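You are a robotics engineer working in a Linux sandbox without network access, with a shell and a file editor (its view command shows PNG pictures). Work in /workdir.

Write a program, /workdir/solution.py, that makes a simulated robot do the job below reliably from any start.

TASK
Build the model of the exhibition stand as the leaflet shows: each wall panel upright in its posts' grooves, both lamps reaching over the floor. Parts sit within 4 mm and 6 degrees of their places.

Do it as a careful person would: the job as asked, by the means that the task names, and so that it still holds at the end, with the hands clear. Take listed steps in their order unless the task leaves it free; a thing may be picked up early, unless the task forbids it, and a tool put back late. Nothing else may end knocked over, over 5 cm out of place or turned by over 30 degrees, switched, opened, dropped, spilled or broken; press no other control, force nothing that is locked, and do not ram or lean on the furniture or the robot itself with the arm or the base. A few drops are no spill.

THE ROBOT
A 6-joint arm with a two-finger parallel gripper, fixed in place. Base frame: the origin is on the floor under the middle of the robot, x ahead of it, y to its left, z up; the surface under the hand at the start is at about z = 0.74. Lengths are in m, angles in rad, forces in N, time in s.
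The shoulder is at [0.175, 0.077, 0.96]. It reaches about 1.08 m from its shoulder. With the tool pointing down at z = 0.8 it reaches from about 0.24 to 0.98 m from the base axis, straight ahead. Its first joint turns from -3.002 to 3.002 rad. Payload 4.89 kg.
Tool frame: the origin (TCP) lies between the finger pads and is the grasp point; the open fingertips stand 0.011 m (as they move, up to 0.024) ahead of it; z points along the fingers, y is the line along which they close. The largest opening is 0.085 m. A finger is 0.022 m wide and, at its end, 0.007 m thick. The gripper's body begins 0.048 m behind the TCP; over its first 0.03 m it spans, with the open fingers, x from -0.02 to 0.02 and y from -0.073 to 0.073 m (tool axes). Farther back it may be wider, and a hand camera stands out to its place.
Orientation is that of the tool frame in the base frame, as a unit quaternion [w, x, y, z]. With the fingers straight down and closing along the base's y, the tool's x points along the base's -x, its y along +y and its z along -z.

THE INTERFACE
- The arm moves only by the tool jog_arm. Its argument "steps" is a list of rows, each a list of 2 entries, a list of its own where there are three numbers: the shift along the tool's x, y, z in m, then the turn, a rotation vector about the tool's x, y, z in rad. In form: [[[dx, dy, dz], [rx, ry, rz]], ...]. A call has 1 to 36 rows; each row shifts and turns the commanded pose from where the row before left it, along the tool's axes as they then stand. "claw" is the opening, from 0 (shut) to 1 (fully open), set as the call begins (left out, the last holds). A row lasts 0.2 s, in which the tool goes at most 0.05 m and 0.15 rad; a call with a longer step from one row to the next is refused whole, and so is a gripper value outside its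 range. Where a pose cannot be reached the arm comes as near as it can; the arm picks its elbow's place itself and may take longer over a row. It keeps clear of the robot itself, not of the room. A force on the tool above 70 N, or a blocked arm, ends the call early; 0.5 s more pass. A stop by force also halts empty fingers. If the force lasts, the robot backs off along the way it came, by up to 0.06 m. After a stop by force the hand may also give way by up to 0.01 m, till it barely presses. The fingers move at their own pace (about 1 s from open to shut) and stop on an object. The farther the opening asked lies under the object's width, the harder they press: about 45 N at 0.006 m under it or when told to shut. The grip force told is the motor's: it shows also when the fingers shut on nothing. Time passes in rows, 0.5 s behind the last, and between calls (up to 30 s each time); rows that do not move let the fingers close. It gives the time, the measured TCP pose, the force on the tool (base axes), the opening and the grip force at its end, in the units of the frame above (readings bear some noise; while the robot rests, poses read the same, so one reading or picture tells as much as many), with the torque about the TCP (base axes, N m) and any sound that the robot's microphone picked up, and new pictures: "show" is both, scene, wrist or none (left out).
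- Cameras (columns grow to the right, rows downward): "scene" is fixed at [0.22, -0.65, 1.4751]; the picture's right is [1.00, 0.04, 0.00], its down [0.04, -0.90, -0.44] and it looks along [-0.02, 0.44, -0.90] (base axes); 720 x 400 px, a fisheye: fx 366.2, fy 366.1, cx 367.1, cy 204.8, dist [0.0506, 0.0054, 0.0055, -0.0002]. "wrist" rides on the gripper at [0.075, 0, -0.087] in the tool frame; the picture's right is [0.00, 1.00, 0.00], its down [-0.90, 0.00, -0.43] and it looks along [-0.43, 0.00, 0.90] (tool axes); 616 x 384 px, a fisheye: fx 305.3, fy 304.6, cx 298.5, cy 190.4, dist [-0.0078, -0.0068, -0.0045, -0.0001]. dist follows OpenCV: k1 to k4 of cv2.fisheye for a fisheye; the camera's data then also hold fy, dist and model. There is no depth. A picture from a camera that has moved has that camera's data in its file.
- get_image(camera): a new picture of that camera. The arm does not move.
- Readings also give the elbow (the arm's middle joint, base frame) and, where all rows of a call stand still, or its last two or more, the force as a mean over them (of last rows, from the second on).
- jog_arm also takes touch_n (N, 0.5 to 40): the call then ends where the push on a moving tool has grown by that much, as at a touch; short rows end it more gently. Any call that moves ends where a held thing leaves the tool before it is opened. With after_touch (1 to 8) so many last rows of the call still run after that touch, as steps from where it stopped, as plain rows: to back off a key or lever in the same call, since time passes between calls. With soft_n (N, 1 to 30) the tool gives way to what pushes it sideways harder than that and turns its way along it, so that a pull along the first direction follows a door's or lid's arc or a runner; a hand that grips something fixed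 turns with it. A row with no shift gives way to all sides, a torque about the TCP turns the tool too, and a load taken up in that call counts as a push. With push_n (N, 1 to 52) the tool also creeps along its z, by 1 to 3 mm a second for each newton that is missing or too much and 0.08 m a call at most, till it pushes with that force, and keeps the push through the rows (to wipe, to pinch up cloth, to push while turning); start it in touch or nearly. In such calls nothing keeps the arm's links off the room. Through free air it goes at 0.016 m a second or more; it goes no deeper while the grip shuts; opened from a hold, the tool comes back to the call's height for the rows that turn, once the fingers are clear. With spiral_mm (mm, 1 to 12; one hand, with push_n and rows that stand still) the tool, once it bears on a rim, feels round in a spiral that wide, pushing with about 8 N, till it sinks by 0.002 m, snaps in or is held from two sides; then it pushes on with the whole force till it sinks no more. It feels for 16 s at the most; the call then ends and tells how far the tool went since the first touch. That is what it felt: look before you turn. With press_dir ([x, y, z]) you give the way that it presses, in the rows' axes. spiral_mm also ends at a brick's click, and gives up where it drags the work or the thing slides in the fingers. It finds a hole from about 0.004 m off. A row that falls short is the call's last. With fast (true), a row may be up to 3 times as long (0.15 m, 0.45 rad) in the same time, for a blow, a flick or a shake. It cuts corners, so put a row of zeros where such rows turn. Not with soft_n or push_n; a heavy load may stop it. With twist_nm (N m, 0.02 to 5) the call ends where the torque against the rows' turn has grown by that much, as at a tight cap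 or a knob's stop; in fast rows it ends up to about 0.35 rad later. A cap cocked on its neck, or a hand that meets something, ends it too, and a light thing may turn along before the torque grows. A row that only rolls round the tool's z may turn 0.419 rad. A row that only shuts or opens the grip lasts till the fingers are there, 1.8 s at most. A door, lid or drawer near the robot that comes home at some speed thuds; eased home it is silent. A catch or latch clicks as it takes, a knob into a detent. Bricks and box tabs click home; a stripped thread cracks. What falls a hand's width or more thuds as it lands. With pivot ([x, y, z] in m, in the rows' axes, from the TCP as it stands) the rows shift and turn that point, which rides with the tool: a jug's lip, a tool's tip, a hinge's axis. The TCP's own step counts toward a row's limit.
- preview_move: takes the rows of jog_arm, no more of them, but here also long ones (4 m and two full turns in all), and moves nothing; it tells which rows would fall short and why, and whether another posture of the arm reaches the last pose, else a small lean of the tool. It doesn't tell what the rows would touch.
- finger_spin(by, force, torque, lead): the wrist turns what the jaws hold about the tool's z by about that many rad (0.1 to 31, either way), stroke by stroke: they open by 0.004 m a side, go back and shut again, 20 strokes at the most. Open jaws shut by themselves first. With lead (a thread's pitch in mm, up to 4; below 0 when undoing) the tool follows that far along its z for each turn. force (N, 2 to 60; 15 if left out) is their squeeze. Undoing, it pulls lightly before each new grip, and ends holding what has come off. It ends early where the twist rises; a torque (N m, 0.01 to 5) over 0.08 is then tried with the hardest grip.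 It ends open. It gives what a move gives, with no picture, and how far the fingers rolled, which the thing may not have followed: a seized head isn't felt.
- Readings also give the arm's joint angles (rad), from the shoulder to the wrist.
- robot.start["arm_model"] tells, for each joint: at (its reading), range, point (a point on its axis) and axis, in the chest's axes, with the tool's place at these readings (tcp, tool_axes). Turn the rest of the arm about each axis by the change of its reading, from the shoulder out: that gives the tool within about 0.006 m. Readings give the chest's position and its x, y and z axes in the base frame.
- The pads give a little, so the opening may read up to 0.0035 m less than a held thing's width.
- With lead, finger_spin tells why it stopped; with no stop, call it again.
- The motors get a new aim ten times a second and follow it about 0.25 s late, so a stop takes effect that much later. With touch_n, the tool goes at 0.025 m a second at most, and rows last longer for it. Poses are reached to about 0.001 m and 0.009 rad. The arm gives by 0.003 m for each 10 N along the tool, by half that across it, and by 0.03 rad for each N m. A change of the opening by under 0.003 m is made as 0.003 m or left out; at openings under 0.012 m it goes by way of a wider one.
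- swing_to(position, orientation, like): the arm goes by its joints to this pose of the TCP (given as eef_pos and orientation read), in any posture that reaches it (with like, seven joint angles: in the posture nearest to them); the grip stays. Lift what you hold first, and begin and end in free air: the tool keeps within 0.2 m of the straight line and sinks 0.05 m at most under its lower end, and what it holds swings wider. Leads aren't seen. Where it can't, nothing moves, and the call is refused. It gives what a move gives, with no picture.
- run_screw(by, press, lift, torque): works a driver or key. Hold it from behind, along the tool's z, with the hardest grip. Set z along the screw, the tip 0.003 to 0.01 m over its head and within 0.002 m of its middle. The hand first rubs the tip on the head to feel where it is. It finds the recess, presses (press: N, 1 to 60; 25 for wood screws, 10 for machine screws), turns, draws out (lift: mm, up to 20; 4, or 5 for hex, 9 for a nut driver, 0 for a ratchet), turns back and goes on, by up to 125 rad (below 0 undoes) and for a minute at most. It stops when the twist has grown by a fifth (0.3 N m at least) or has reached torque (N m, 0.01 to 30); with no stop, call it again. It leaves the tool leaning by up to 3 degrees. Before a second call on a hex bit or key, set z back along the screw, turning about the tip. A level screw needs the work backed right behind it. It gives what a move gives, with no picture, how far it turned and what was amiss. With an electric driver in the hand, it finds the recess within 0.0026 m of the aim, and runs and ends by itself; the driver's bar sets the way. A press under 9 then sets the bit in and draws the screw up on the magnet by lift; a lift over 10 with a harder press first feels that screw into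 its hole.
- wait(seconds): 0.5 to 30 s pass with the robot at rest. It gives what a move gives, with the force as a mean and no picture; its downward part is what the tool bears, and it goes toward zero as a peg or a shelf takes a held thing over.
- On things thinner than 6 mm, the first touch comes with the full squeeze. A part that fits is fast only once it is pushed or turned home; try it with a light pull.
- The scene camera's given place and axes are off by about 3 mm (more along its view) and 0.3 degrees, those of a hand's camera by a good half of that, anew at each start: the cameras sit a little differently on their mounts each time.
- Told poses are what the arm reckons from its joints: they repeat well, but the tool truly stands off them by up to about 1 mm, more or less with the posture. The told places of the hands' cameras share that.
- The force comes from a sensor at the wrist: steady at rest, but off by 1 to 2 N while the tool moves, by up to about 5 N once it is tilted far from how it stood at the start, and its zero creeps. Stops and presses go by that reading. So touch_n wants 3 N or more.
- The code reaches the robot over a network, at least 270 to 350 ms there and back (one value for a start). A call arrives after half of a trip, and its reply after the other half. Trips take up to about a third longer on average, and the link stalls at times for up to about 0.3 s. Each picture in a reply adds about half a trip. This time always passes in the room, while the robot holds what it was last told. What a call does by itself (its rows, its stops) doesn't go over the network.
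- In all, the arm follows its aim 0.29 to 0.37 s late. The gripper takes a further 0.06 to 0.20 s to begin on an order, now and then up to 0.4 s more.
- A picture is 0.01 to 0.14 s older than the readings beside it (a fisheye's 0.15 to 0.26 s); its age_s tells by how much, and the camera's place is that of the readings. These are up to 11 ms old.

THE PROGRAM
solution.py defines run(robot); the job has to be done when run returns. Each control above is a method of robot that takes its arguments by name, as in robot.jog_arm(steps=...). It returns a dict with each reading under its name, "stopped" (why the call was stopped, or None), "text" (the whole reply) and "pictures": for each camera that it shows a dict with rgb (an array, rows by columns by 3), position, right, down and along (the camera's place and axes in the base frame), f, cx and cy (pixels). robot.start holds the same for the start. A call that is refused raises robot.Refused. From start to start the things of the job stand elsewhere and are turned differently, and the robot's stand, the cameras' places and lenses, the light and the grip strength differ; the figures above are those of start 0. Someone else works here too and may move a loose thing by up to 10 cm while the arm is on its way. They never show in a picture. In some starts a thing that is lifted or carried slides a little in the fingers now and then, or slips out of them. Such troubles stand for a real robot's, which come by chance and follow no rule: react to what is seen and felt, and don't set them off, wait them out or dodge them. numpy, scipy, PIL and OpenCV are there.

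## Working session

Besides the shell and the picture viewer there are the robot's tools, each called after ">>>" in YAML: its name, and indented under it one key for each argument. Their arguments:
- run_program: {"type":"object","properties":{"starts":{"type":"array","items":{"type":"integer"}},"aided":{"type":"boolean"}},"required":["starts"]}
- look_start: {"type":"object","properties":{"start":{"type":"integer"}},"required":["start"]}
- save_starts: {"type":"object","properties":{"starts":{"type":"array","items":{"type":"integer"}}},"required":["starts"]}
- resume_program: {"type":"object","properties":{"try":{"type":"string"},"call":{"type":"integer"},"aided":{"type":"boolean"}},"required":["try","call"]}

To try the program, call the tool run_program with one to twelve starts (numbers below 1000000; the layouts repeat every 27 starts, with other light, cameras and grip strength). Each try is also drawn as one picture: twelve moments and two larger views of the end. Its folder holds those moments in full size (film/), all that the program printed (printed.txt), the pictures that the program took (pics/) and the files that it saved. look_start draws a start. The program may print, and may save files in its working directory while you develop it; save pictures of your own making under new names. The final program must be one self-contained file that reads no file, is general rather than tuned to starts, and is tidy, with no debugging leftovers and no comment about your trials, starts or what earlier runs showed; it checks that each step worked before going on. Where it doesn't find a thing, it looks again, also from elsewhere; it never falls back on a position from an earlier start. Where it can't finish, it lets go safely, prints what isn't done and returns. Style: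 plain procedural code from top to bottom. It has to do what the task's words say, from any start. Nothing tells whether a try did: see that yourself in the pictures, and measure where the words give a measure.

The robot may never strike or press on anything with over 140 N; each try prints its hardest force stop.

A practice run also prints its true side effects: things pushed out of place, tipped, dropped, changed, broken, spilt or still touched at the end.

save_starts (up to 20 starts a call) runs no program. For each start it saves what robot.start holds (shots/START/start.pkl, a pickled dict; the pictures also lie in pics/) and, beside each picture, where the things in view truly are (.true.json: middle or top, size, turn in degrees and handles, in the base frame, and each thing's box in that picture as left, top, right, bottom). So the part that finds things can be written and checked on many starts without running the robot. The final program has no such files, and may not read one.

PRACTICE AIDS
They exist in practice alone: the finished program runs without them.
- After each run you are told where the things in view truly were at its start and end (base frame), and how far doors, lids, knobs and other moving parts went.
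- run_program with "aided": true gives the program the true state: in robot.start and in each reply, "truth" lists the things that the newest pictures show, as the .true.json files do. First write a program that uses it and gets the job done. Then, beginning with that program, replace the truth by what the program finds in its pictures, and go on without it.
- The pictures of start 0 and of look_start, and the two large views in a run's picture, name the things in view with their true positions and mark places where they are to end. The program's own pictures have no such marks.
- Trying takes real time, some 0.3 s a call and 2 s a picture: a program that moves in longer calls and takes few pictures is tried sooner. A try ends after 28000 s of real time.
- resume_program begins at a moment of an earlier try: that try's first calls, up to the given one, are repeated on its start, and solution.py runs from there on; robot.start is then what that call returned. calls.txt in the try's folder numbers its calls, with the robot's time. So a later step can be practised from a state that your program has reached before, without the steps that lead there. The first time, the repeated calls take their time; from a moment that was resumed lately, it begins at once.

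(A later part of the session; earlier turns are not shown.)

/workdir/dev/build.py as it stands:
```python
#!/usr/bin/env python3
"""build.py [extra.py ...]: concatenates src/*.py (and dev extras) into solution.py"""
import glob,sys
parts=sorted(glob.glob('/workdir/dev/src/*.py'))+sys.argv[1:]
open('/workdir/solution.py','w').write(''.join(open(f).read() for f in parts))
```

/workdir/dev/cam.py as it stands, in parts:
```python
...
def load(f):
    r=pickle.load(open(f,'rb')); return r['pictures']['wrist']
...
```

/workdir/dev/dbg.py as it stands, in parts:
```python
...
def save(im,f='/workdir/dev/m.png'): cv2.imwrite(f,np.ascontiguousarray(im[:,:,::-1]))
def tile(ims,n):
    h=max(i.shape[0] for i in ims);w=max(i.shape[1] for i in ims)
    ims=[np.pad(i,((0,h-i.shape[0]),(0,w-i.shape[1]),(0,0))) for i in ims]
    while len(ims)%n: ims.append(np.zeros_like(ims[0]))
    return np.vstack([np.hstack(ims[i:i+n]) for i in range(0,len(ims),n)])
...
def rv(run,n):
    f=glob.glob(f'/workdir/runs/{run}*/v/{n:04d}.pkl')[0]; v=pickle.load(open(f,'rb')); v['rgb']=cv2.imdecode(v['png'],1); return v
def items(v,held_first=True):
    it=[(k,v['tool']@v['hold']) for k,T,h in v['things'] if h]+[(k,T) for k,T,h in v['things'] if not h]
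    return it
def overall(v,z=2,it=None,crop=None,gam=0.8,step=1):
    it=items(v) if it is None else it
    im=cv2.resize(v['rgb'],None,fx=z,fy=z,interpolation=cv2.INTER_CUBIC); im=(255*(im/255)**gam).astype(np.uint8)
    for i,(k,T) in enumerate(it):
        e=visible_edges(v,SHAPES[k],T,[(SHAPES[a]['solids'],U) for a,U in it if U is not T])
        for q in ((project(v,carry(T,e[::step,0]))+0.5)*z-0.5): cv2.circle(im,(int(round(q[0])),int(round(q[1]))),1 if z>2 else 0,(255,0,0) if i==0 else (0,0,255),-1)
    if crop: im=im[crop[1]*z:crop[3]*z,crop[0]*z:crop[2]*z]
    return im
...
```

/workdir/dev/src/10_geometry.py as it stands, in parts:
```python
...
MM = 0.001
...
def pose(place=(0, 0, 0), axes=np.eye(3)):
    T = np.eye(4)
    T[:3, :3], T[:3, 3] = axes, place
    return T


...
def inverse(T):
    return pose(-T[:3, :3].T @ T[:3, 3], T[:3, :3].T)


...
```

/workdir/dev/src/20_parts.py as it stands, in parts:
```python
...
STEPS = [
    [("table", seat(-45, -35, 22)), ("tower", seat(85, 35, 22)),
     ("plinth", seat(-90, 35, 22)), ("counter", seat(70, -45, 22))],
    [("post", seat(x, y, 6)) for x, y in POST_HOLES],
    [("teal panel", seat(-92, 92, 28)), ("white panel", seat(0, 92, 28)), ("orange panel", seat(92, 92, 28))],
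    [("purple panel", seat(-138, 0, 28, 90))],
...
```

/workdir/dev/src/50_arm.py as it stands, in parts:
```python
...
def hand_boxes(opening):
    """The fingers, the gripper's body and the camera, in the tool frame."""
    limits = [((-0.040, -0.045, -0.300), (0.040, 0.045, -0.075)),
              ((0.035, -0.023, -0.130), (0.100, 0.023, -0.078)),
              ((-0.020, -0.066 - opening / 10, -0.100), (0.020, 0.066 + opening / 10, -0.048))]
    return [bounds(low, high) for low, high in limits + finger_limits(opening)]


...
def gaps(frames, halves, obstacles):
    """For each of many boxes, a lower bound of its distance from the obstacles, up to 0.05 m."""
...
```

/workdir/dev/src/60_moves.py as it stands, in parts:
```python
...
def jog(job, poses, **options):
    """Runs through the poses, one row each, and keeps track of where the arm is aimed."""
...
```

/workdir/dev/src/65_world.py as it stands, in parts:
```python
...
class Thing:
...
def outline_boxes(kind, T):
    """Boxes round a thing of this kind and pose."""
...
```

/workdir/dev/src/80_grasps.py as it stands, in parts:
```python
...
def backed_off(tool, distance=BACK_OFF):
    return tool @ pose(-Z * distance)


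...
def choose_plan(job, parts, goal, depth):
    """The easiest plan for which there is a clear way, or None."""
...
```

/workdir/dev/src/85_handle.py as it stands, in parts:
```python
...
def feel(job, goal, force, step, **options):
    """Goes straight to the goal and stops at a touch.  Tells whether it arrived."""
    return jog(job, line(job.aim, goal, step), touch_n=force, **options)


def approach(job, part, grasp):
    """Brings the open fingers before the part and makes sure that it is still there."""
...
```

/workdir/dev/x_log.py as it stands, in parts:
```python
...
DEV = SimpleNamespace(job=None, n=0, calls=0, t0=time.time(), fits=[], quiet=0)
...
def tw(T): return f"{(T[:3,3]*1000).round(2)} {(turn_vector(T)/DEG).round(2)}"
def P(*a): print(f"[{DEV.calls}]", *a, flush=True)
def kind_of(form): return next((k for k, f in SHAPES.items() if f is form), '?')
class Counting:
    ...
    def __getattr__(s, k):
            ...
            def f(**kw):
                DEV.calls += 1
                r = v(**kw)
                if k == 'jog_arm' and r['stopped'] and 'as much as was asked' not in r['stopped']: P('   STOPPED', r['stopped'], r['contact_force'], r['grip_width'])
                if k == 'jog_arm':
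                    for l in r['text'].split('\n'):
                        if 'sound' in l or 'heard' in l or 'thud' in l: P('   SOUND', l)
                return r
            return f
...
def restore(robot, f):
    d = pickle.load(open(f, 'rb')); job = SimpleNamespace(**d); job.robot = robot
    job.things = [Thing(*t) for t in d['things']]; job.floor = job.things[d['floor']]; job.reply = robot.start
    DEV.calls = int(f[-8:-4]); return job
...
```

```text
truly, at the end (base frame, m): model floor middle [0.552, 0.539, 0.754], turned -45.0 degrees; grooved post middle [0.65, 0.572, 0.823], turned 45.0 degrees; grooved post middle [0.585, 0.376, 0.823], turned 45.0 degrees; grooved post middle [0.585, 0.637, 0.823], turned -45.0 degrees; grooved post middle [0.519, 0.701, 0.823], turned -44.0 degrees; grooved post middle [0.715, 0.507, 0.823], turned -45.0 degrees; white wall panel middle [0.617, 0.604, 0.828], turned 135.0 degrees; orange wall panel middle [0.682, 0.539, 0.828], turned 135.0 degrees; teal wall panel middle [0.552, 0.669, 0.828], turned 135.0 degrees; purple wall panel middle [0.455, 0.636, 0.828], turned 45.0 degrees; model counter middle [0.57, 0.458, 0.788], turned -45.0 degrees; model plinth middle [0.513, 0.627, 0.787], turned -45.0 degrees; model tower middle [0.637, 0.503, 0.8], turned -135.0 degrees; model table middle [0.495, 0.546, 0.791], turned -64.0 degrees; fascia beam middle [0.488, 0.474, 0.9], turned -45.0 degrees; model lamp middle [0.64, 0.561, 0.9], turned -45.0 degrees
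  steer 3 [ 0.13  0.58 -0.22] [-0.02  0.19 -0.2 ]
[267]   hold 0.89 [ 0.1  -0.02  0.3 ] [-0.02  0.29  0.01]
[270]   POKE purple panel True [-0.16  0.09 -1.32] [-0.04  0.38 -0.2 ] [-0.3, -0.8, 4.1]
[272]   floor True 0.84 [0.03 0.01 0.95] [ 0.03  0.02 -0.09]
[272]   confirm purple panel 1 0.85 [-2.78 -0.03 -0.8 ] [-0.01  0.03 -0.14]
[272] ===== lamp 1125 s
[273]   plan (3.4, '[-0.   -5.76 32.83] [-116.4   116.4    20.53]', 0.04)
[274]   confirm lamp 1 0.86 [-0.63  0.86 -0.6 ] [-0.16  0.17 -0.62]
[278]   took 22.4 [ 0.    0.23 -0.4 ] [-0.04  0.   -0.  ]
[281]   hold 0.8 [-0.11  0.33 -0.33] [ 0.11 -0.36  0.21]
[281]   floor True 0.73 [-0.06 -0.12 -0.68] [0.   0.04 0.19]
[281]   seat [-0.27 -0.23 -0.  ] [0. 0. 0.]
[284]   steer 2 [ 0.3  -0.09 -0.7 ] [0.5  0.09 0.09]
[285]   POKE lamp True [ 0.19  1.25 -0.49] [0.61 0.05 0.08] [0.0, 0.6, 4.4]
[287]   floor True 0.78 [0.02 0.42 0.11] [-0.02 -0.01 -0.15]
[287]   confirm lamp 1 0.88 [-0.2   0.42 -1.17] [ 0.03 -0.1   0.46]
[287] ===== lamp 1180 s
[288]   plan (3.4, '[-0.   -2.92 33.58] [-122.05 -122.05  -10.68]', 0.04)
[289]   confirm lamp 1 0.9 [0.46 0.05 1.22] [-0.05  0.22 -1.04]
[293]   took 22.8 [-0.   -0.73  0.17] [-0.22  0.    0.  ]
[296]   hold 0.79 [0.04 0.31 0.35] [ 0.08 -0.93 -0.22]
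[296]   floor False 0.47 [-0.06 -0.06 -0.05] [ 0.02 -0.02 -0.  ]
[299]   confirm floor 3 0.59 [ 0.22 -0.36  0.86] [-0.11  0.21  0.12]
[302]   hold 0.8 [ 0.03 -0.01  0.07] [ 0.01 -0.17 -0.03]
[302]   floor True 0.73 [0.21 0.06 0.35] [ 0.01 -0.02 -0.14]
[302]   seat [ 0.44  0.56 -0.  ] [0. 0. 0.]
[305]   steer 2 [ 0.18 -0.04  0.13] [0.04 0.21 0.1 ]
[306]   POKE lamp True [ 0.01 -0.22 -0.87] [0.04 0.21 0.1 ] [0.6, 0.0, 3.1]
[308]   floor True 0.69 [0.34 0.02 0.01] [-0.   0.  -0.3]
[308]   confirm lamp 1 0.89 [ 0.24 -0.18 -0.38] [ 0.38 -0.25  0.15]
[308] ===== beam 1287 s
[309]   plan (1.3, '[-60.     0.    32.16] [  0. 180.   0.]', 0.028)
[310]   confirm beam 1 0.89 [0.26 0.11 1.16] [-0.01 -0.6  -0.1 ]
[314]   took 10.0 [ 1.14  0.   -0.4 ] [0.   0.01 0.  ]
[317]   hold 0.78 [ 0.12  0.29 -1.55] [ 0.    0.27 -0.06]
[317]   floor True 0.8 [ 0.83 -0.46  0.26] [-0.02  0.02  0.4 ]
[317]   seat [-0.21  0.18  0.  ] [0. 0. 0.]
[319]   steer 1 [-0.33 -0.08  0.22] [-0.16  0.09 -0.12]
[320]   POKE beam True [-0.11  0.73  0.55] [-0.24 -0.32 -0.12] [-0.2, 0.3, 1.9]
[322]   floor True 0.85 [-0.44  0.2  -0.1 ] [ 0.03  0.01 -0.17]
[322]   confirm beam 1 0.85 [ 0.09  0.44 -0.86] [-0.03 -0.56 -0.04]






























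[323] ALL DONE 1334

start 209: the program ran to its end; ended at 896 s after 322 calls; force stops 0; side effects: none; picture: runs/020_start209/film.png
truly, at the start (base frame, m): model floor middle [0.456, 0.607, 0.754], turned 130.0 degrees; grooved post middle [0.597, 0.414, 0.821], turned -45.0 degrees; grooved post middle [0.633, 0.379, 0.821], turned -45.0 degrees; grooved post middle [0.633, 0.449, 0.821], turned -45.0 degrees; grooved post middle [0.668, 0.414, 0.821], turned -45.0 degrees; grooved post middle [0.668, 0.485, 0.821], turned -45.0 degrees; grooved post middle [0.703, 0.449, 0.821], turned -45.0 degrees; white wall panel middle [0.135, 0.73, 0.804], turned -45.0 degrees; orange wall panel middle [0.178, 0.772, 0.804], turned -45.0 degrees; teal wall panel middle [0.22, 0.815, 0.804], turned -45.0 degrees; purple wall panel middle [0.26, 0.854, 0.804], turned -45.0 degrees; model counter middle [0.498, 0.336, 0.766], turned 167.0 degrees; model plinth middle [0.384, 0.415, 0.765], turned 21.0 degrees; model tower middle [0.694, 0.349, 0.778], turned -179.0 degrees; model table middle [0.608, 0.252, 0.769], turned 38.0 degrees; fascia beam middle [0.277, 0.446, 0.751], turned -47.0 degrees
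truly, at the end (base frame, m): model floor middle [0.456, 0.607, 0.754], turned 130.0 degrees; grooved post middle [0.356, 0.583, 0.823], turned 40.0 degrees; grooved post middle [0.475, 0.442, 0.823], turned 40.0 degrees; grooved post middle [0.297, 0.653, 0.823], turned -50.0 degrees; grooved post middle [0.416, 0.512, 0.823], turned -50.0 degrees; grooved post middle [0.437, 0.772, 0.823], turned -50.0 degrees; grooved post middle [0.616, 0.561, 0.823], turned -50.0 degrees; white wall panel middle [0.386, 0.548, 0.828], turned -50.0 degrees; orange wall panel middle [0.326, 0.618, 0.828], turned -50.0 degrees; teal wall panel middle [0.445, 0.478, 0.828], turned 130.0 degrees; purple wall panel middle [0.546, 0.502, 0.828], turned -140.0 degrees; model counter middle [0.445, 0.689, 0.788], turned -50.0 degrees; model plinth middle [0.487, 0.516, 0.787], turned -140.0 degrees; model tower middle [0.374, 0.649, 0.8], turned 130.0 degrees; model table middle [0.512, 0.595, 0.791], turned 65.0 degrees; fascia beam middle [0.526, 0.667, 0.9], turned -50.0 degrees
  hold 0.9 [-0.15  0.37  0.4 ] [0.02 0.22 0.12]
[263]   floor True 0.88 [-0.13 -0.57 -0.25] [ 0.04 -0.07  0.13]
[263]   seat [ 0.01 -0.12  0.  ] [0. 0. 0.]
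[267]   steer 3 [-0.12  0.25  0.07] [-0.17 -0.15 -0.1 ]
[269]   hold 0.92 [0.18 0.03 0.36] [ 0.03  0.57 -0.02]
[272]   POKE purple panel True [ 0.8  -0.09 -1.67] [-0.1  -0.61 -0.09] [-0.6, -0.2, 4.9]
[274]   floor True 0.9 [ 0.48 -0.55  0.54] [-0.04  0.02 -0.02]
[274]   confirm purple panel 1 0.87 [-0.25  0.26 -0.26] [-0.03 -0.   -0.02]
[274] ===== lamp 1175 s
[275]   plan (2.0, '[ 0.    0.   33.84] [127.28 127.28  -0.  ]', 0.04)
[276]   confirm lamp 1 0.93 [ 0.23 -0.03 -0.02] [-0.11 -0.01 -0.5 ]
[280]   took 22.4 [-0.   -0.37  1.18] [ 0.25 -0.    0.  ]
[283]   hold 0.92 [-0.5   0.3   0.21] [-0.04 -0.54  0.04]
[283]   floor True 0.95 [-0.3  -0.63 -0.61] [-0.07 -0.   -0.08]
[283]   seat [0.08 0.06 0.  ] [0. 0. 0.]
[288]   steer 4 [ 0.16 -0.05 -0.18] [ 0.04 -0.26  0.12]
[289]   POKE lamp True [ 0.17 -0.3  -0.48] [-0.28 -0.14  0.09] [-0.8, 0.2, 6.5]
[291]   floor True 0.9 [-0.19 -0.03  0.6 ] [ 0.02 -0.04 -0.02]
[291]   confirm lamp 1 0.88 [ 0.38 -0.01 -0.39] [-0.22 -0.05  0.1 ]
[291] ===== lamp 1237 s
[292]   plan (2.0, '[ 0.    1.47 33.78] [124.72 124.72  -5.45]', 0.04)
[293]   confirm lamp 1 0.95 [ 0.75 -0.08  0.71] [-0.08  0.05 -0.24]
[297]   took 22.7 [0.   0.81 0.74] [ 0.05 -0.   -0.  ]
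[300]   hold 0.77 [-0.03  0.38  0.26] [-0.02 -0.5  -0.11]
[300]   floor True 0.89 [ 0.48  0.43 -0.23] [-0.06  0.03  0.07]
[300]   seat [-0.15  0.02  0.  ] [0. 0. 0.]
[304]   steer 3 [-0.03  0.18  0.42] [-0.56 -0.53  0.04]
[305]   POKE lamp True [-0.63 -0.36 -0.38] [-0.56 -0.53  0.04] [0.4, 0.5, 1.6]
[307]   floor True 0.93 [ 0.03 -0.04  0.14] [ 0.07  0.01 -0.03]
[307]   confirm lamp 1 0.87 [-0.41 -0.04 -0.23] [-0.13 -0.07  0.05]
[307] ===== beam 1299 s
[308]   plan (1.1, '[-60.     0.    32.16] [  0. 180.   0.]', 0.028)
[309]   confirm beam 1 0.95 [-0.02  0.52  0.7 ] [-0.12 -0.28  0.02]
[313]   took 10.0 [-0.28  0.    1.19] [ 0.   -0.24  0.  ]
[316]   hold 0.86 [ 0.04  0.34 -0.19] [ 0.01 -0.17 -0.06]
[316]   floor True 0.84 [-0.46  0.02 -0.29] [-0.04  0.02 -0.02]
[316]   seat [-0.06  0.02  0.  ] [0. 0. 0.]
[318]   steer 1 [ 0.37  0.08 -0.45] [-0.09 -0.12  0.14]
[319]   POKE beam True [ 0.51  0.04 -0.08] [-0.05 -0.48  0.29] [-0.2, 0.4, 5.8]
[321]   floor True 0.87 [ 0.01 -0.26  0.06] [ 0.04 -0.01  0.04]
[321]   confirm beam 1 0.85 [ 0.22  0.29 -0.18] [-0.11 -0.41  0.16]






























[322] ALL DONE 1348
```

```bash
cd /workdir/runs; sed -n '/===== post/,$p' 020_start202/printed.txt | head -48 | cut -c1-150; head -20 020_start202/printed.txt | cut -c1-130; grep -h "STOPPED\|SOUND" 020_*/printed.txt | head
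```

```text
[84] ===== post 401 s
[85]   plan (4.4, '[ -0.    -2.68 143.55] [-90.73  90.73  52.38]', 0.033)
[86]   confirm post 1 0.71 [-0.49 -2.7   0.9 ] [ 0.18  0.12 -0.47]
[90]   took 16.0 [-0.   -0.33  0.39] [ 0.11 -0.   -0.  ]
[93]   hold 0.66 [0.49 0.68 0.42] [ 0.11 -0.62 -0.14]
[93]   floor True 0.62 [-0.01 -0.32 -0.04] [ 0.12 -0.05 -0.02]
[98]   steer 4 [0.51 0.45 0.11] [ 0.82  0.12 -0.08]
[99]   POKE post False [ 0.19  0.65 23.91] [ 0.9   0.16 -0.15] [1.2, -2.7, -4.2]
[102]   hold 0.64 [ 0.1  -0.01  0.05] [ 0.01 -0.25 -0.01]
[102]   floor True 0.67 [-0.    0.39  0.17] [ 0.   -0.    0.01]
[105]   steer 2 [ 0.22  0.36 -0.12] [-0.09 -0.25 -0.06]
[106]   POKE post False [ 0.3   0.42 23.69] [ 0.1  -0.14 -0.09] [1.0, -2.6, -3.7]
[109]   hold 0.71 [-0.33  0.03  0.78] [-0.02 -0.02  0.05]
[109]   floor True 0.67 [ 0.   -0.45 -0.2 ] [0.   0.   0.01]
[114]   steer 4 [-0.49  0.33 -0.03] [ 0.17 -0.26 -0.07]
[115]   POKE post False [-0.13 -0.08 22.36] [ 0.03 -0.38 -0.02] [0.7, -3.8, -5.0]
[118]   hold 0.63 [ 0.52 -0.03 -0.2 ] [-0.02 -1.44  0.05]
[118]   floor True 0.67 [ 0.   -0.01  0.1 ] [-0.   -0.    0.02]
[123]   steer 4 [-0.53 -0.41 -0.85] [ 0.43 -0.4  -0.13]
[124]   POKE post False [-0.54 -0.42 23.46] [ 0.6  -0.39 -0.22] [0.8, -2.5, -3.6]
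[127]   hold 0.65 [-2.13 -0.03 -1.12] [-0.04 -0.02  0.08]
[127]   floor True 0.74 [0.   0.27 0.07] [-0.    0.   -0.02]
[132]   steer 4 [-0.46  0.02  0.87] [ 0.04  0.44 -0.02]
[133]   POKE post False [-0.53 -0.54 25.87] [ 0.01  0.34 -0.07] [0.8, -1.9, -3.1]
[136]   hold 0.6 [ 0.32  0.03 -0.03] [ 0.02 -0.34 -0.03]
[136]   floor True 0.74 [-0.    0.16 -0.02] [ 0.   -0.    0.03]
[140]   steer 3 [0.16 0.09 0.65] [ 0.28  0.43 -0.03]
[141]   POKE post False [ 0.47  0.3  25.65] [ 0.35  0.31 -0.1 ] [0.6, -2.1, -3.1]
[144]   hold 0.66 [-0.26  0.01  0.32] [-0.01  1.14  0.01]
[144]   floor True 0.76 [ 0.   -0.11 -0.06] [ 0.    0.   -0.05]
[148]   steer 3 [ 0.05 -0.05  0.13] [-0.2  -0.39 -0.08]
[151]   POKE post False [-0.07  0.95  7.25] [ 0.09 -0.53  0.04] [0.6, -3.1, -3.8]
[154]   hold 0.47 [-0.16  0.37  0.19] [-0.31  0.09  0.53]
[154]   floor False 0.0 [-0.    0.    0.03] [-0. -0.  0.]
[157]   confirm floor 3 0.09 [ 2.32 -2.15  0.86] [ 0.31 -1.38  0.21]
[157]   best floor 0.67 [570.2 723.1 740.3] yaw 110.7 tilt [-0.1  0. ]
[160]   hold 0.3 [ 0.09 -0.93  0.14] [ 0.02  0.37 -0.11]
[160]   floor True 0.8 [-0.    0.16  0.04] [ 0.   -0.    0.01]
[165]   steer 4 [-0.77  0.39 -1.29] [ 0.56 -0.47  0.48]
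[166]   POKE post False [-0.78  0.88 22.2 ] [ 0.41 -0.44  0.47] [-0.6, -3.6, -3.8]
[169]   hold 0.25 [ 0.94 -0.86  1.  ] [-0.14 -0.2   0.17]
[169]   floor True 0.76 [ 0.   -0.2  -0.09] [-0.   -0.    0.03]
[174]   steer 4 [-0.21  0.33  0.73] [-0.6  -0.29  0.04]
[177]   POKE post True [-0.89 -0.22  2.14] [-0.42 -0.47 -0.19] [-2.6, -4.7, 4.1]
[179]   floor True 0.73 [ 2.   -0.79 -0.01] [ 0.   -0.    0.14]
[179]   confirm post 1 0.25 [-0.8   0.26 -0.94] [0.03 0.15 0.63]
[182]   confirm post 3 0.21 [ 3.41 -2.68  3.39] [-1.37 -1.59  0.18]
[182]   best post 0.16 [627.2 945.7 740.7] yaw -145.9 tilt [-0.  0.]
[2]   best floor 0.68 [524.9 663.5 739.6] yaw 122.1 tilt [-0.1 -0. ]
[10]   best floor 0.75 [524.9 663.7 738.3] yaw 122.1 tilt [-0.  -0.1]
[18]   calibrate 15 [522.9 663.3 740.1] yaw 122.1 tilt [ 0.1 -0. ] [ 1.39  0.91 -1.58] [ 0.18 -0.02  0.09]
[18]   best leaflet 0.57 [641.6 814.5 736.1] yaw -49.3 tilt [0.1 0. ]
[18]   best post rack 0.59 [720.3 502.5 739.5] yaw -45.0 tilt [0.  0.1]
[18]   best panel rack 0.24 [252.9 863.1 740.7] yaw 45.1 tilt [ 0.1 -0.2]
[18]   nearby 0.4 [267.4 862.4 740.7] yaw 135.0 tilt [ 0.1 -0.2]
[18]   confirm purple panel 8 0.65 [ 0.12 -0.77 -2.16] [-2.23  0.17 -0.34]
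[18]   confirm teal panel 8 0.7 [-0.2   0.21 -1.11] [ 2.19  0.23 -0.22]
[18]   confirm orange panel 8 0.69 [-0.18 -0.2  -0.26] [2.06 0.18 0.01]
[18]   confirm white panel 8 0.8 [ 0.17 -0.67  0.18] [1.72 0.03 0.05]
[18]   best beam 0.63 [344.7 538.7 740.2] yaw -55.5 tilt [ 0.1 -0. ]
[18]   best counter 0.68 [779.  207.8 739.1] yaw -130.2 tilt [0. 0.]
[18]   best tower 0.62 [578.  392.9 739.7] yaw 171.8 tilt [0.  0.1]
[18]   best table 0.6 [731.7 303.2 740.2] yaw 85.6 tilt [-0.   0.1]
[18]   best plinth 0.52 [569.3 321.1 739.9] yaw 126.2 tilt [-0.  0.]
[18]   best lamp 0.61 [642.4 360.5 739.5] yaw 133.7 tilt [0. 0.]
[18]   best lamp 0.53 [884.5 319.8 739.4] yaw 11.2 tilt [-0.  0.]
[18] ===== counter 195 s
[19]   plan (0.4, '[ 0.65 -0.   58.44] [-179.83    0.      7.85]', 0.046)
```

View /workdir/runs/020_start202/film.png

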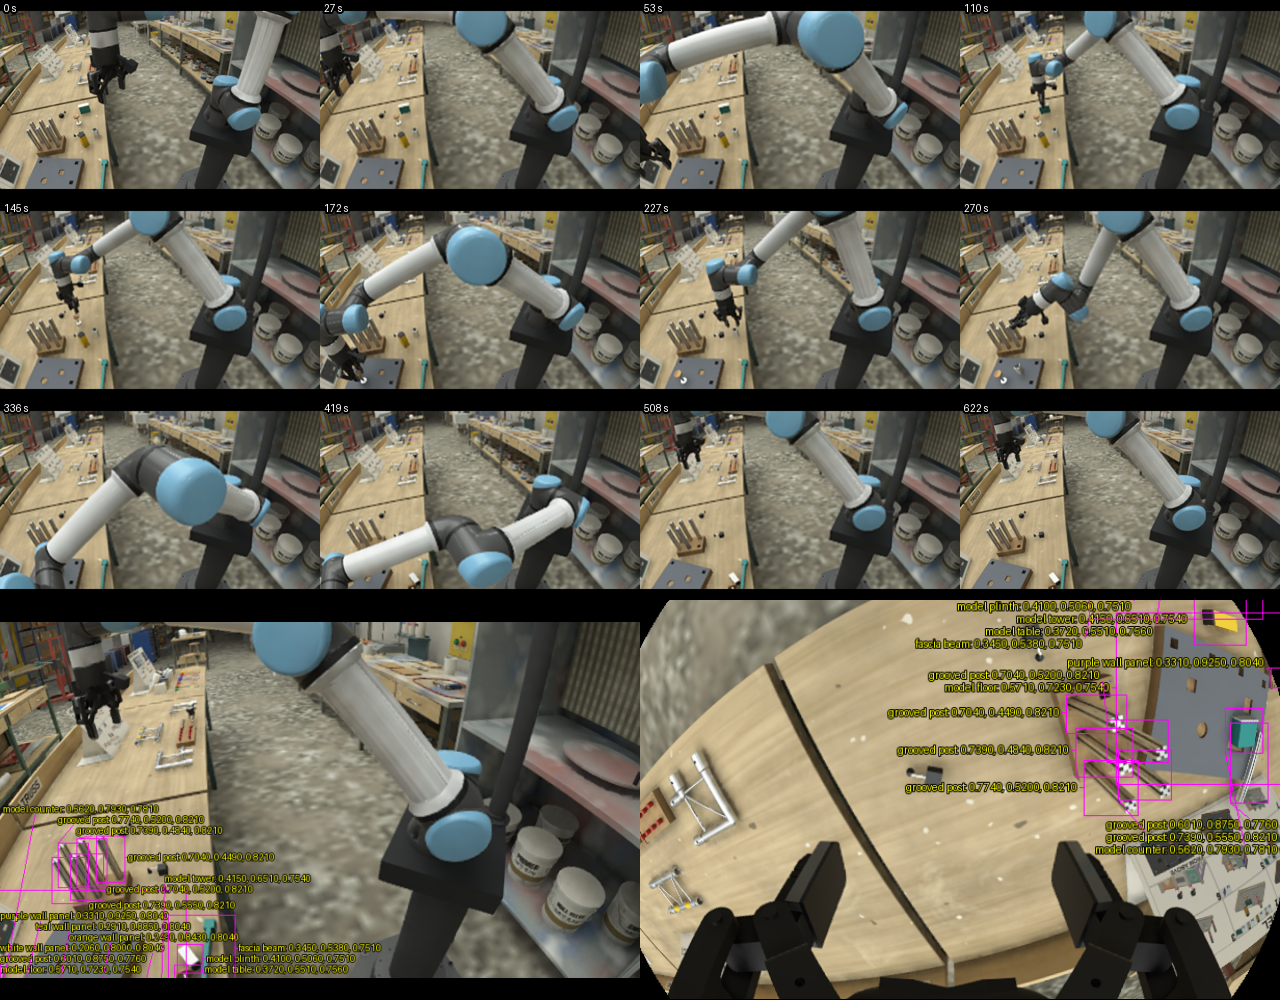

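```bash
cd /workdir/dev; cat > t30.py <<'EOF'
from dbg import *
ims=[]
for n in (93,144,154,155):
    v=rv('020_start202',n); r=v['reply']; print(n,r['contact_force'],r['ft_torque'],r['grip_width'],r['eef_pos'],[ (t['name'],t['centre']) for t in (v['truth'] or []) if 'floor' in t['name']])
    ims.append(overall(v,1))
save(tile(ims,2))
EOF
python3 t30.py
```

```text
93 [0.7, -2.9, -4.9] [0.41, -0.43, 0.36] 0.016 [0.5186, 0.8422, 0.9303] [('model floor', [0.524, 0.663, 0.754])]
144 [0.5, -2.6, -4.7] [0.37, -0.39, 0.3] 0.016 [0.5353, 0.813, 0.9318] [('model floor', [0.524, 0.663, 0.754])]
154 [0.0, -1.0, -14.8] [1.2, -0.16, 0.04] 0.0163 [0.5315, 0.8183, 0.929] [('model floor', [0.531, 0.664, 0.772])]
155 [0.4, -0.2, -0.5] [0.06, 0.04, -0.01] 0.016 [0.4688, 0.5745, 0.9884] [('model floor', [0.571, 0.723, 0.754])]
```

View /workdir/dev/m.png

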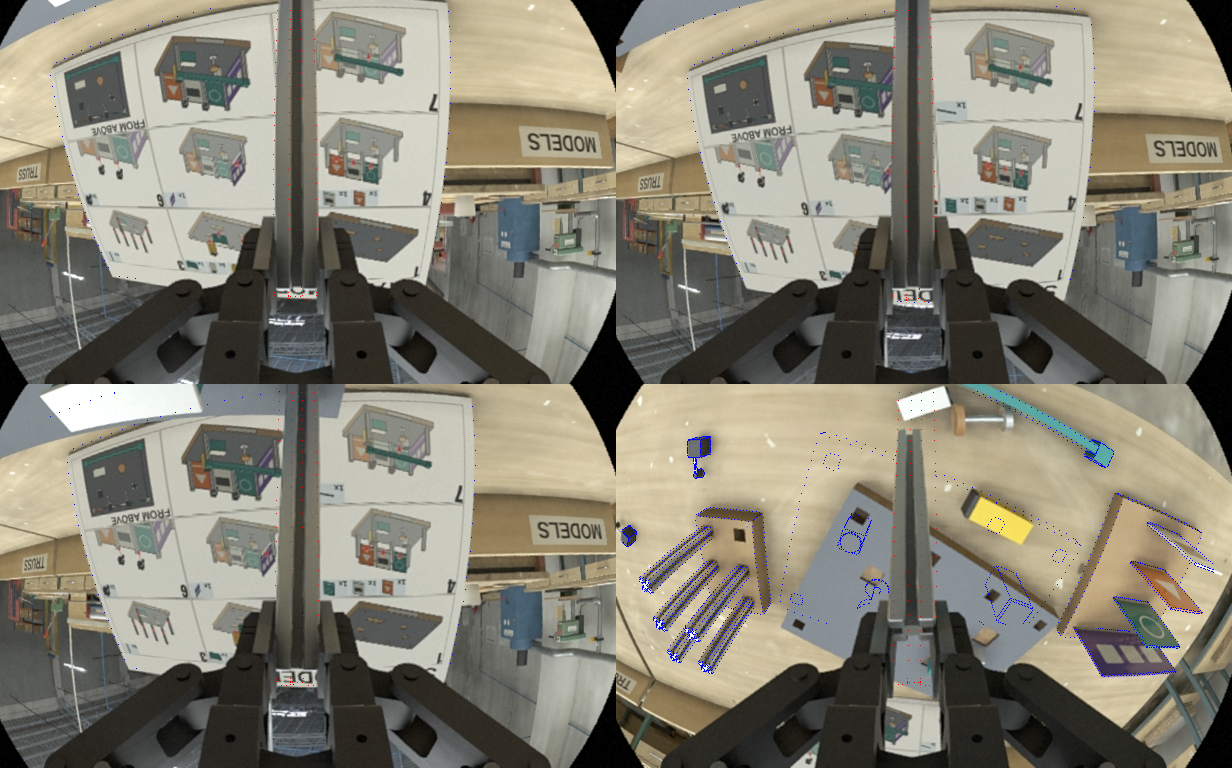

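```bash
cd /workdir/dev; grep -h "POKE.*False" ../runs/020_start20[^2]*/printed.txt ../runs/019*/printed.txt | cut -c1-120; grep -c POKE ../runs/020*/printed.txt | tr '\n' ' '; cat > t30.py <<'EOF'
from dbg import *
ims=[]
for run,n in (('020_start200',65),('020_start200',66),('020_start205',21),('020_start203',279)):
    v=rv(run,n); r=v['reply']; print(n,r['contact_force'],r['ft_torque'],r['grip_width'],r['eef_pos'])
    ims.append(overall(v,1))
save(tile(ims,2))
EOF
python3 t30.py; sed -n 18,26p ../runs/020_start205/calls.txt; ls ../runs/020_start205 ../runs/020_start205/film
```

```text
[66]   POKE plinth False [ 0.19 -0.27  5.02] [-0.35 -0.01  0.24] [0.6, 0.1, -0.1]
[162]   POKE post False [-0.82  0.06 20.43] [ 0.3   0.33 -0.15] [0.2, -0.1, 0.4]
[171]   POKE post False [ 0.41 -0.53 19.37] [ 0.38  0.12 -0.17] [0.0, -0.1, -0.4]
[86]   POKE counter False [-0.29  0.11  4.94] [-0.42 -0.63  0.11] [1.1, -0.6, -0.3]
[329]   POKE white panel False [ 0.5  -0.06  4.53] [-0.07 -0.19 -0.28] [-0.2, -0.1, 0.3]
[342]   POKE white panel False [  1.63  -0.48 129.88] [-0.21  0.5  -0.23] [-0.1, -0.2, -0.3]
[384]   POKE orange panel False [  0.18   0.36 130.33] [0.18 0.53 0.13] [0.0, 0.3, -0.5]
[399]   POKE orange panel False [-0.52 -0.57 41.09] [-0.    0.31 -0.15] [0.0, -0.7, 0.0]
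[414]   POKE orange panel False [-0.41 -2.71 41.68] [0.06 0.42 0.19] [-0.1, -0.5, 0.8]
[429]   POKE orange panel False [ 0.22 -2.21 41.84] [-0.07 -0.29  0.15] [-0.2, -0.2, 0.2]
[444]   POKE orange panel False [ 0.79 -0.58 41.51] [ 0.05 -0.04 -0.29] [-0.3, -0.6, 0.4]
[455]   POKE orange panel False [ 0.05 -1.25 41.71] [ 0.   -0.15  0.2 ] [-0.2, -0.5, -0.4]
[465]   POKE orange panel False [ 0.7  -0.54 42.61] [-0.06  0.12 -0.16] [-0.5, -0.3, -0.5]
[480]   POKE orange panel False [-0.27 -0.14 42.03] [-0.11 -0.16 -0.08] [-0.1, -0.1, -0.6]
[491]   POKE orange panel False [ 0.2  -0.44 41.52] [-0.16 -0.25 -0.07] [0.3, 0.2, -0.2]
[505]   POKE orange panel False [ 0.33 -0.61 41.72] [ 0.07 -0.35 -0.02] [-0.6, -0.1, -0.3]
[520]   POKE orange panel False [ 0.16 -1.44 41.45] [-0.12 -0.3   0.03] [-0.1, -0.2, -0.8]
[535]   POKE orange panel False [-1.35 -4.15 42.3 ] [0.18 0.96 0.05] [0.5, -0.1, -0.5]
[550]   POKE orange panel False [-0.11 -1.4  42.  ] [ 0.04 -0.07 -0.28] [-0.2, -0.6, -0.4]
[561]   POKE orange panel False [-2.2  -0.73 40.92] [-0.19 -0.4   0.06] [0.0, -0.3, -0.5]
[58]   POKE tower False [-1.16 -0.05  5.11] [0.37 0.3  0.23] [-0.2, 0.6, -0.3]
[70]   POKE tower False [ 0.35 -0.01  3.63] [ 0.04 -0.18  0.2 ] [-0.4, 0.7, -1.0]
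[114]   POKE counter False [-0.35  0.21  4.7 ] [-0.13  0.    0.25] [0.2, 0.5, -0.1]
[199]   POKE post False [-1.47  0.76 21.82] [ 0.03 -0.41 -0.12] [-0.5, 1.1, -0.7]
[51]   POKE plinth False [-0.62 -0.04  4.89] [0.45 0.5  0.01] [0.4, 1.1, 1.5]
[89]   POKE table False [ 0.29 -0.32  4.32] [-0.07 -0.67  0.2 ] [-0.3, 1.0, -0.4]
[158]   POKE post False [-0.44 -0.61 21.18] [ 0.   -0.85  0.05] [-0.5, 1.5, 0.8]
../runs/020_start200/printed.txt:3 ../runs/020_start201/printed.txt:20 ../runs/020_start202/printed.txt:13 ../runs/020_start203/printed.txt:15 ../runs/020_start204/printed.txt:18 ../runs/020_start205/printed.txt:0 ../runs/020_start207/printed.txt:17 ../runs/020_start208/printed.txt:17 ../runs/020_start209/printed.txt:17 65 [-0.2, 0.5, 0.4] [-0.09, -0.01, -0.02] 0.0824 [0.8556, 0.4816, 0.8447]
66 [0.3, 0.7, -0.5] [-0.09, 0.06, -0.02] 0.0851 [0.7883, 0.4468, 0.9936]
21 [-0.8, 0.6, 0.0] [-0.09, -0.15, 0.03] 0.0824 [0.6312, -0.5974, 0.8496]
279 [-0.9, -0.5, -0.5] [0.09, -0.15, -0.07] 0.0409 [0.564, 0.6189, 0.9674]
18 67.0 s jog_arm
19 97.6 s preview_move
20 105.9 s jog_arm
21 110.8 s jog_arm
22 112.2 s jog_arm
23 115.6 s jog_arm
24 117.7 s jog_arm
25 118.2 s preview_move
26 120.0 s jog_arm
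../runs/020_start205:
c
calls.txt
film
film.png
pics
printed.txt
solution.py
v

../runs/020_start205/film:
00_0s.png
01_8s.png
02_22s.png
03_28s.png
04_37s.png
05_55s.png
06_66s.png
07_106s.png
08_112s.png
09_118s.png
10_134s.png
11_136s.png
```

View /workdir/dev/m.png

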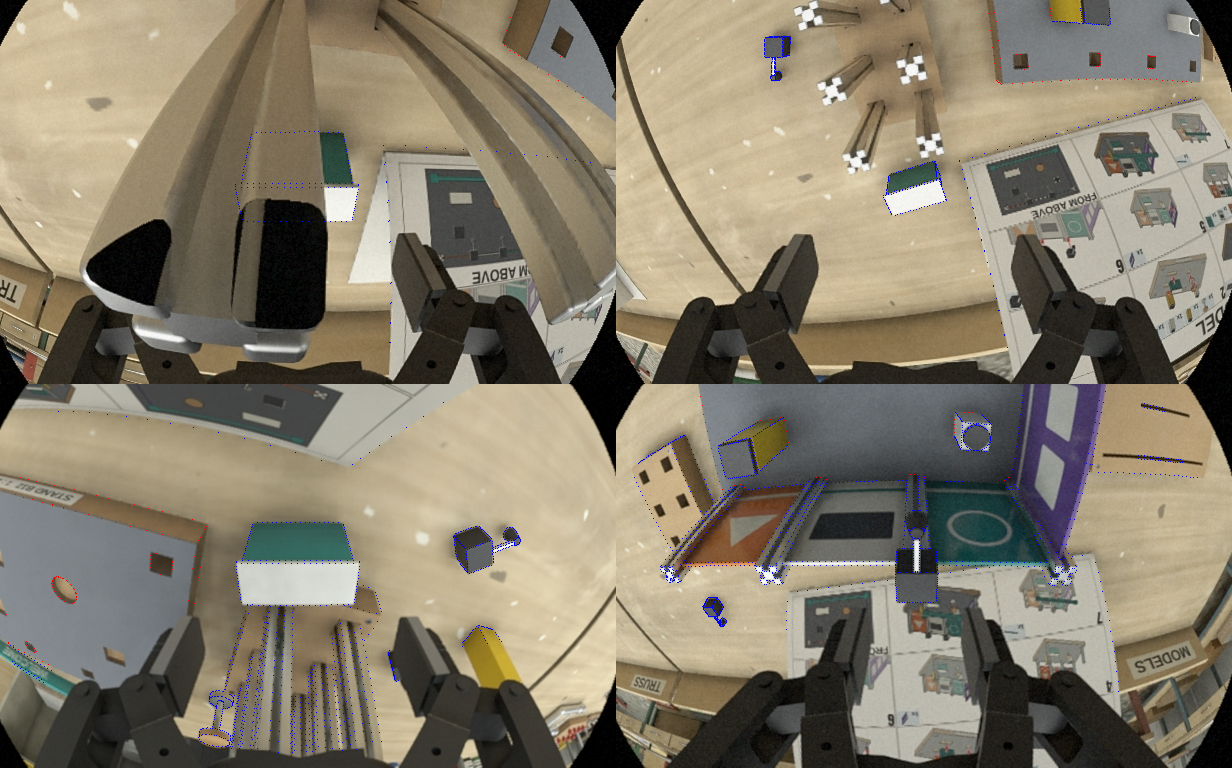

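```bash
cd /workdir/dev; head -24 ../runs/020_start200/printed.txt | cut -c1-100; grep -h "best post rack\|best leaflet" ../runs/020*/printed.txt ../runs/019*/printed.txt | cut -c1-90; cat > t30.py <<'EOF'
from dbg import *
ims=[overall(rv('020_start200',n),1) for n in (3,4,5,7,8,9)]
save(cv2.resize(tile(ims,3),None,fx=.75,fy=.75,interpolation=cv2.INTER_AREA))
EOF
python3 t30.py; cat >> dbg.py <<'EOF'
def load_job(run,n=None):
    f=sorted(glob.glob(f'/workdir/runs/{run}*/c/*.pkl'))[0] if n is None else glob.glob(f'/workdir/runs/{run}*/c/{n:04d}.pkl')[0]
    d=pickle.load(open(f,'rb')); job=SimpleNamespace(**d); job.things=[Thing(*t) for t in d['things']]; job.floor=job.things[d['floor']]; return job
EOF
cat > t31.py <<'EOF'
from dbg import *
import dbg
dbg.robot_allows=lambda *a:True
job=load_job('020_start205')
part=[t for t in job.things if t.kind=='counter'][0]
p=choose_plan(job,[part],job.floor.pose@STEPS[0][3][1],.006)
T=part.pose@p.grasp.taking
for d in (0,.01,.02,.03,.05):
    U=backed_off(T,d); B=hand_boxes(p.grasp.opening)
    print(d,[ (t.kind,i,round(g*1e3,1)) for t in job.things for i,g in enumerate(gaps(np.array([U@b[0] for b in B]),np.array([b[1] for b in B]),outline_boxes(t.kind,t.pose))) if g<.012])
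EOF
python3 t31.py
```

```text
[2]   best floor 0.78 [526.2 558.  735.4] yaw -49.3 tilt [ 0.1 -0. ]
[10]   best floor 0.67 [526.9 557.7 734.6] yaw -49.2 tilt [ 0.2 -0.1]
[18]   calibrate 15 [524.5 555.5 739.4] yaw -49.2 tilt [0.1 0. ] [ 0.39 -0.36 -4.97] [ 0.08 -0.   -0
[18]   best leaflet 0.56 [661.4 668.7 735.7] yaw -40.2 tilt [0.1 0.1]
[18]   best post rack 0.33 [313.7 690.  731.6] yaw 134.9 tilt [ 0.  -0.1]
[18]   best panel rack 0.29 [288.1 757.5 739.4] yaw -135.1 tilt [ 0.1 -0. ]
[18]   nearby 0.39 [302.7 756.9 738.9] yaw -44.9 tilt [0.1 0. ]
[18]   confirm white panel 8 0.79 [-0.65  0.12  0.  ] [-1.89  0.28 -0.05]
[18]   confirm orange panel 8 0.8 [ 0.63 -0.44  0.03] [-2.2  -0.18 -0.21]
[18]   confirm teal panel 8 0.78 [ 0.61 -0.3  -0.05] [-2.13 -0.08 -0.05]
[18]   confirm purple panel 8 0.67 [ 0.66  0.27 -0.15] [ 2.   -0.27 -0.19]
[18]   best beam 0.63 [541.  312.5 739.1] yaw -44.8 tilt [0.  0.1]
[18]   best counter 0.58 [869.4 497.4 739.4] yaw 140.7 tilt [ 0. -0.]
[18]   best tower 0.66 [756.1 214.  739.5] yaw -160.0 tilt [-0.  0.]
[18]   best table 0.64 [865.5 145.1 739. ] yaw -92.6 tilt [-0.1  0. ]
[18]   best plinth 0.65 [763.8 119.2 737.9] yaw 94.8 tilt [0. 0.]
[18]   best lamp 0.57 [695.3 227.6 739.1] yaw 146.6 tilt [-0.  0.]
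[18]   best lamp 0.51 [803.3 279.1 739.3] yaw 113.9 tilt [-0.  0.]
[18] ===== plinth 199 s
[19]   plan (0.2, '[-0.    0.   43.87] [  0. 180.   0.]', 0.04)
[20]   confirm plinth 1 0.77 [1.1  0.26 1.15] [-0.35 -0.14  1.3 ]
[24]   took 22.0 [0.07 0.   0.95] [ 0.   -0.05  0.  ]
[27]   hold 0.59 [ 0.1   0.42 -0.6 ] [0.   0.1  0.03]
[27]   floor True 0.95 [ 0.41  0.4  -0.12] [0.02 0.06 0.07]
[18]   best leaflet 0.56 [661.4 668.7 735.7] yaw -40.2 tilt [0.1 0.1]
[18]   best post rack 0.33 [313.7 690.  731.6] yaw 134.9 tilt [ 0.  -0.1]
[18]   best leaflet 0.68 [659.9 700.6 742. ] yaw -37.3 tilt [0. 0.]
[18]   best post rack 0.54 [756.9 395.7 739.7] yaw -45.0 tilt [-0.  0.]
[18]   best leaflet 0.57 [641.6 814.5 736.1] yaw -49.3 tilt [0.1 0. ]
[18]   best post rack 0.59 [720.3 502.5 739.5] yaw -45.0 tilt [0.  0.1]
[18]   best leaflet 0.64 [667.5 732.7 741.7] yaw -43.4 tilt [0. 0.]
[18]   best post rack 0.47 [756.8 395.7 739.9] yaw 135.0 tilt [0. 0.]
[18]   best leaflet 0.63 [609.2 723.7 736.1] yaw -40.7 tilt [0.  0.1]
[18]   best post rack 0.52 [651.3 431.6 739.1] yaw -45.1 tilt [-0.  0.]
[18]   best leaflet 0.55 [ 798.9 -488.9  736.2] yaw -133.7 tilt [ 0.1 -0. ]
[18]   best post rack 0.52 [ 537.8 -544.9  739.7] yaw -135.0 tilt [0. 0.]
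[18]   best leaflet 0.57 [734.2 775.4 737. ] yaw -47.1 tilt [ 0.1 -0. ]
[18]   best post rack 0.63 [756.  466.3 739. ] yaw -45.0 tilt [0.1 0. ]
[18]   best leaflet 0.62 [611.7 735.7 736.6] yaw -40.3 tilt [0. 0.]
[18]   best post rack 0.51 [722.2 360.5 738.9] yaw -45.0 tilt [-0.  0.]
[18]   best leaflet 0.58 [553.6 794.4 737.8] yaw -51.2 tilt [0.1 0. ]
[18]   best post rack 0.58 [651.  431.9 740.1] yaw -45.0 tilt [-0.  0.]
[16]   best leaflet 0.64 [ 581.8 -536.   742. ] yaw -128.6 tilt [ 0. -0.]
[16]   best post rack 0.57 [ 255.5 -615.7  739.5] yaw 45.2 tilt [ 0. -0.]
[18]   best leaflet 0.6 [542.3 713.1 740.6] yaw -46.8 tilt [ 0.1 -0.1]
[18]   best post rack 0.56 [721.3 431.5 739.5] yaw -45.1 tilt [0. 0.]
[18]   best leaflet 0.55 [718.8 574.5 738.3] yaw -39.6 tilt [0.1 0. ]
[18]   best post rack 0.61 [757.4 254.4 740.1] yaw -45.1 tilt [0. 0.]
0 [('leaflet', 1, np.float64(4.6)), ('post', 0, np.float64(7.0)), ('counter', 3, np.float64(9.0)), ('counter', 4, np.float64(11.0)), ('counter', 6, np.float64(9.0)), ('counter', 7, np.float64(11.0))]
0.01 [('leaflet', 1, np.float64(8.1)), ('post', 0, np.float64(8.7)), ('counter', 3, np.float64(9.0)), ('counter', 6, np.float64(9.0))]
0.02 [('leaflet', 1, np.float64(11.7)), ('post', 0, np.float64(10.5))]
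0.03 []
0.05 []
```

View /workdir/dev/m.png

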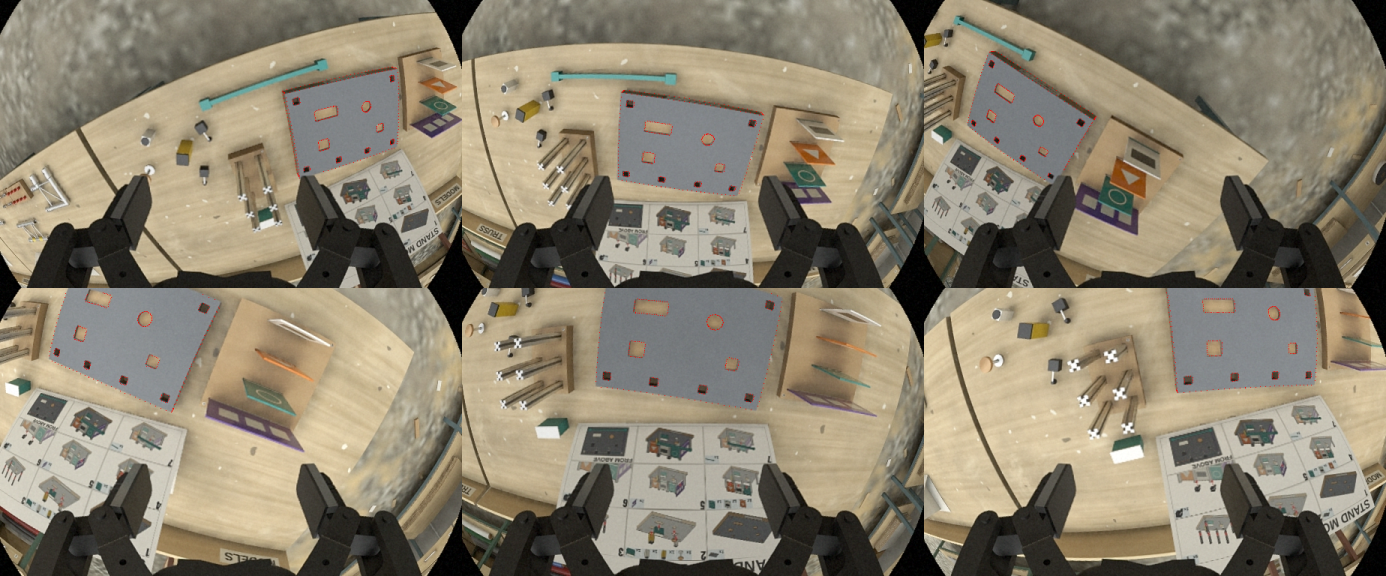

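```bash
cd /workdir/dev; python3 - <<'EOF'
s=open('x_log.py').read()
s=s.replace("""def P(*a): print(f"[{DEV.calls}]", *a, flush=True)""","""def P(*a): print(f"[{DEV.calls}]", *a, file=open('log.txt', 'a'))""")
s=s.replace("""                if k == 'jog_arm' and r['stopped'] and 'as much as was asked' not in r['stopped']: P('   STOPPED', r['stopped'], r['contact_force'], r['grip_width'])
""","""                if k == 'jog_arm':
                    print(DEV.calls, len(kw['steps']), {a: b for a, b in kw.items() if a != 'steps'}, r['eef_pos'], r['contact_force'], r['ft_torque'], r['grip_width'], (r['stopped'] or '')[:60], file=open('jogs.txt', 'a'))
                if k == 'jog_arm' and r['stopped'] and 'as much as was asked' not in r['stopped']: P('   STOPPED', r['stopped'], r['contact_force'], r['grip_width'])
""")
open('x_log.py','w').write(s)
EOF
cat > x_t.py <<'EOF'

def run(robot):
    robot = Counting(robot)
    job = restore(robot, '/workdir/runs/020_start205/c/0018.pkl'); DEV.job = job
    part = [t for t in job.things if t.kind == 'counter'][0]
    plan = choose_plan(job, [part], job.floor.pose @ STEPS[0][3][1], .006)
    approach(job, part, plan.grasp)
    target = part.pose @ plan.grasp.taking
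    f0 = job.robot.wait(seconds=0.5)
    feel(job, target, 5, 4 * MM)
    print(job.reply['text'][:500]); print('short', tw(inverse(target) @ job.tool))
    for k in range(3):
        jog(job, [job.aim @ pose(Z * 1.5 * MM)] * 3, show='both' if k == 2 else 'none')
        F = job.tool[:3, :3].T @ (np.array(job.reply['contact_force']) - f0['contact_force']); M = job.tool[:3, :3].T @ (np.array(job.reply['ft_torque']) - f0['ft_torque'])
        print(tw(inverse(target) @ job.tool), F, M, 1000 * np.cross(F, M) / (F @ F))
EOF
python3 build.py x_log.py x_t.py
```

```text
(no output)
```

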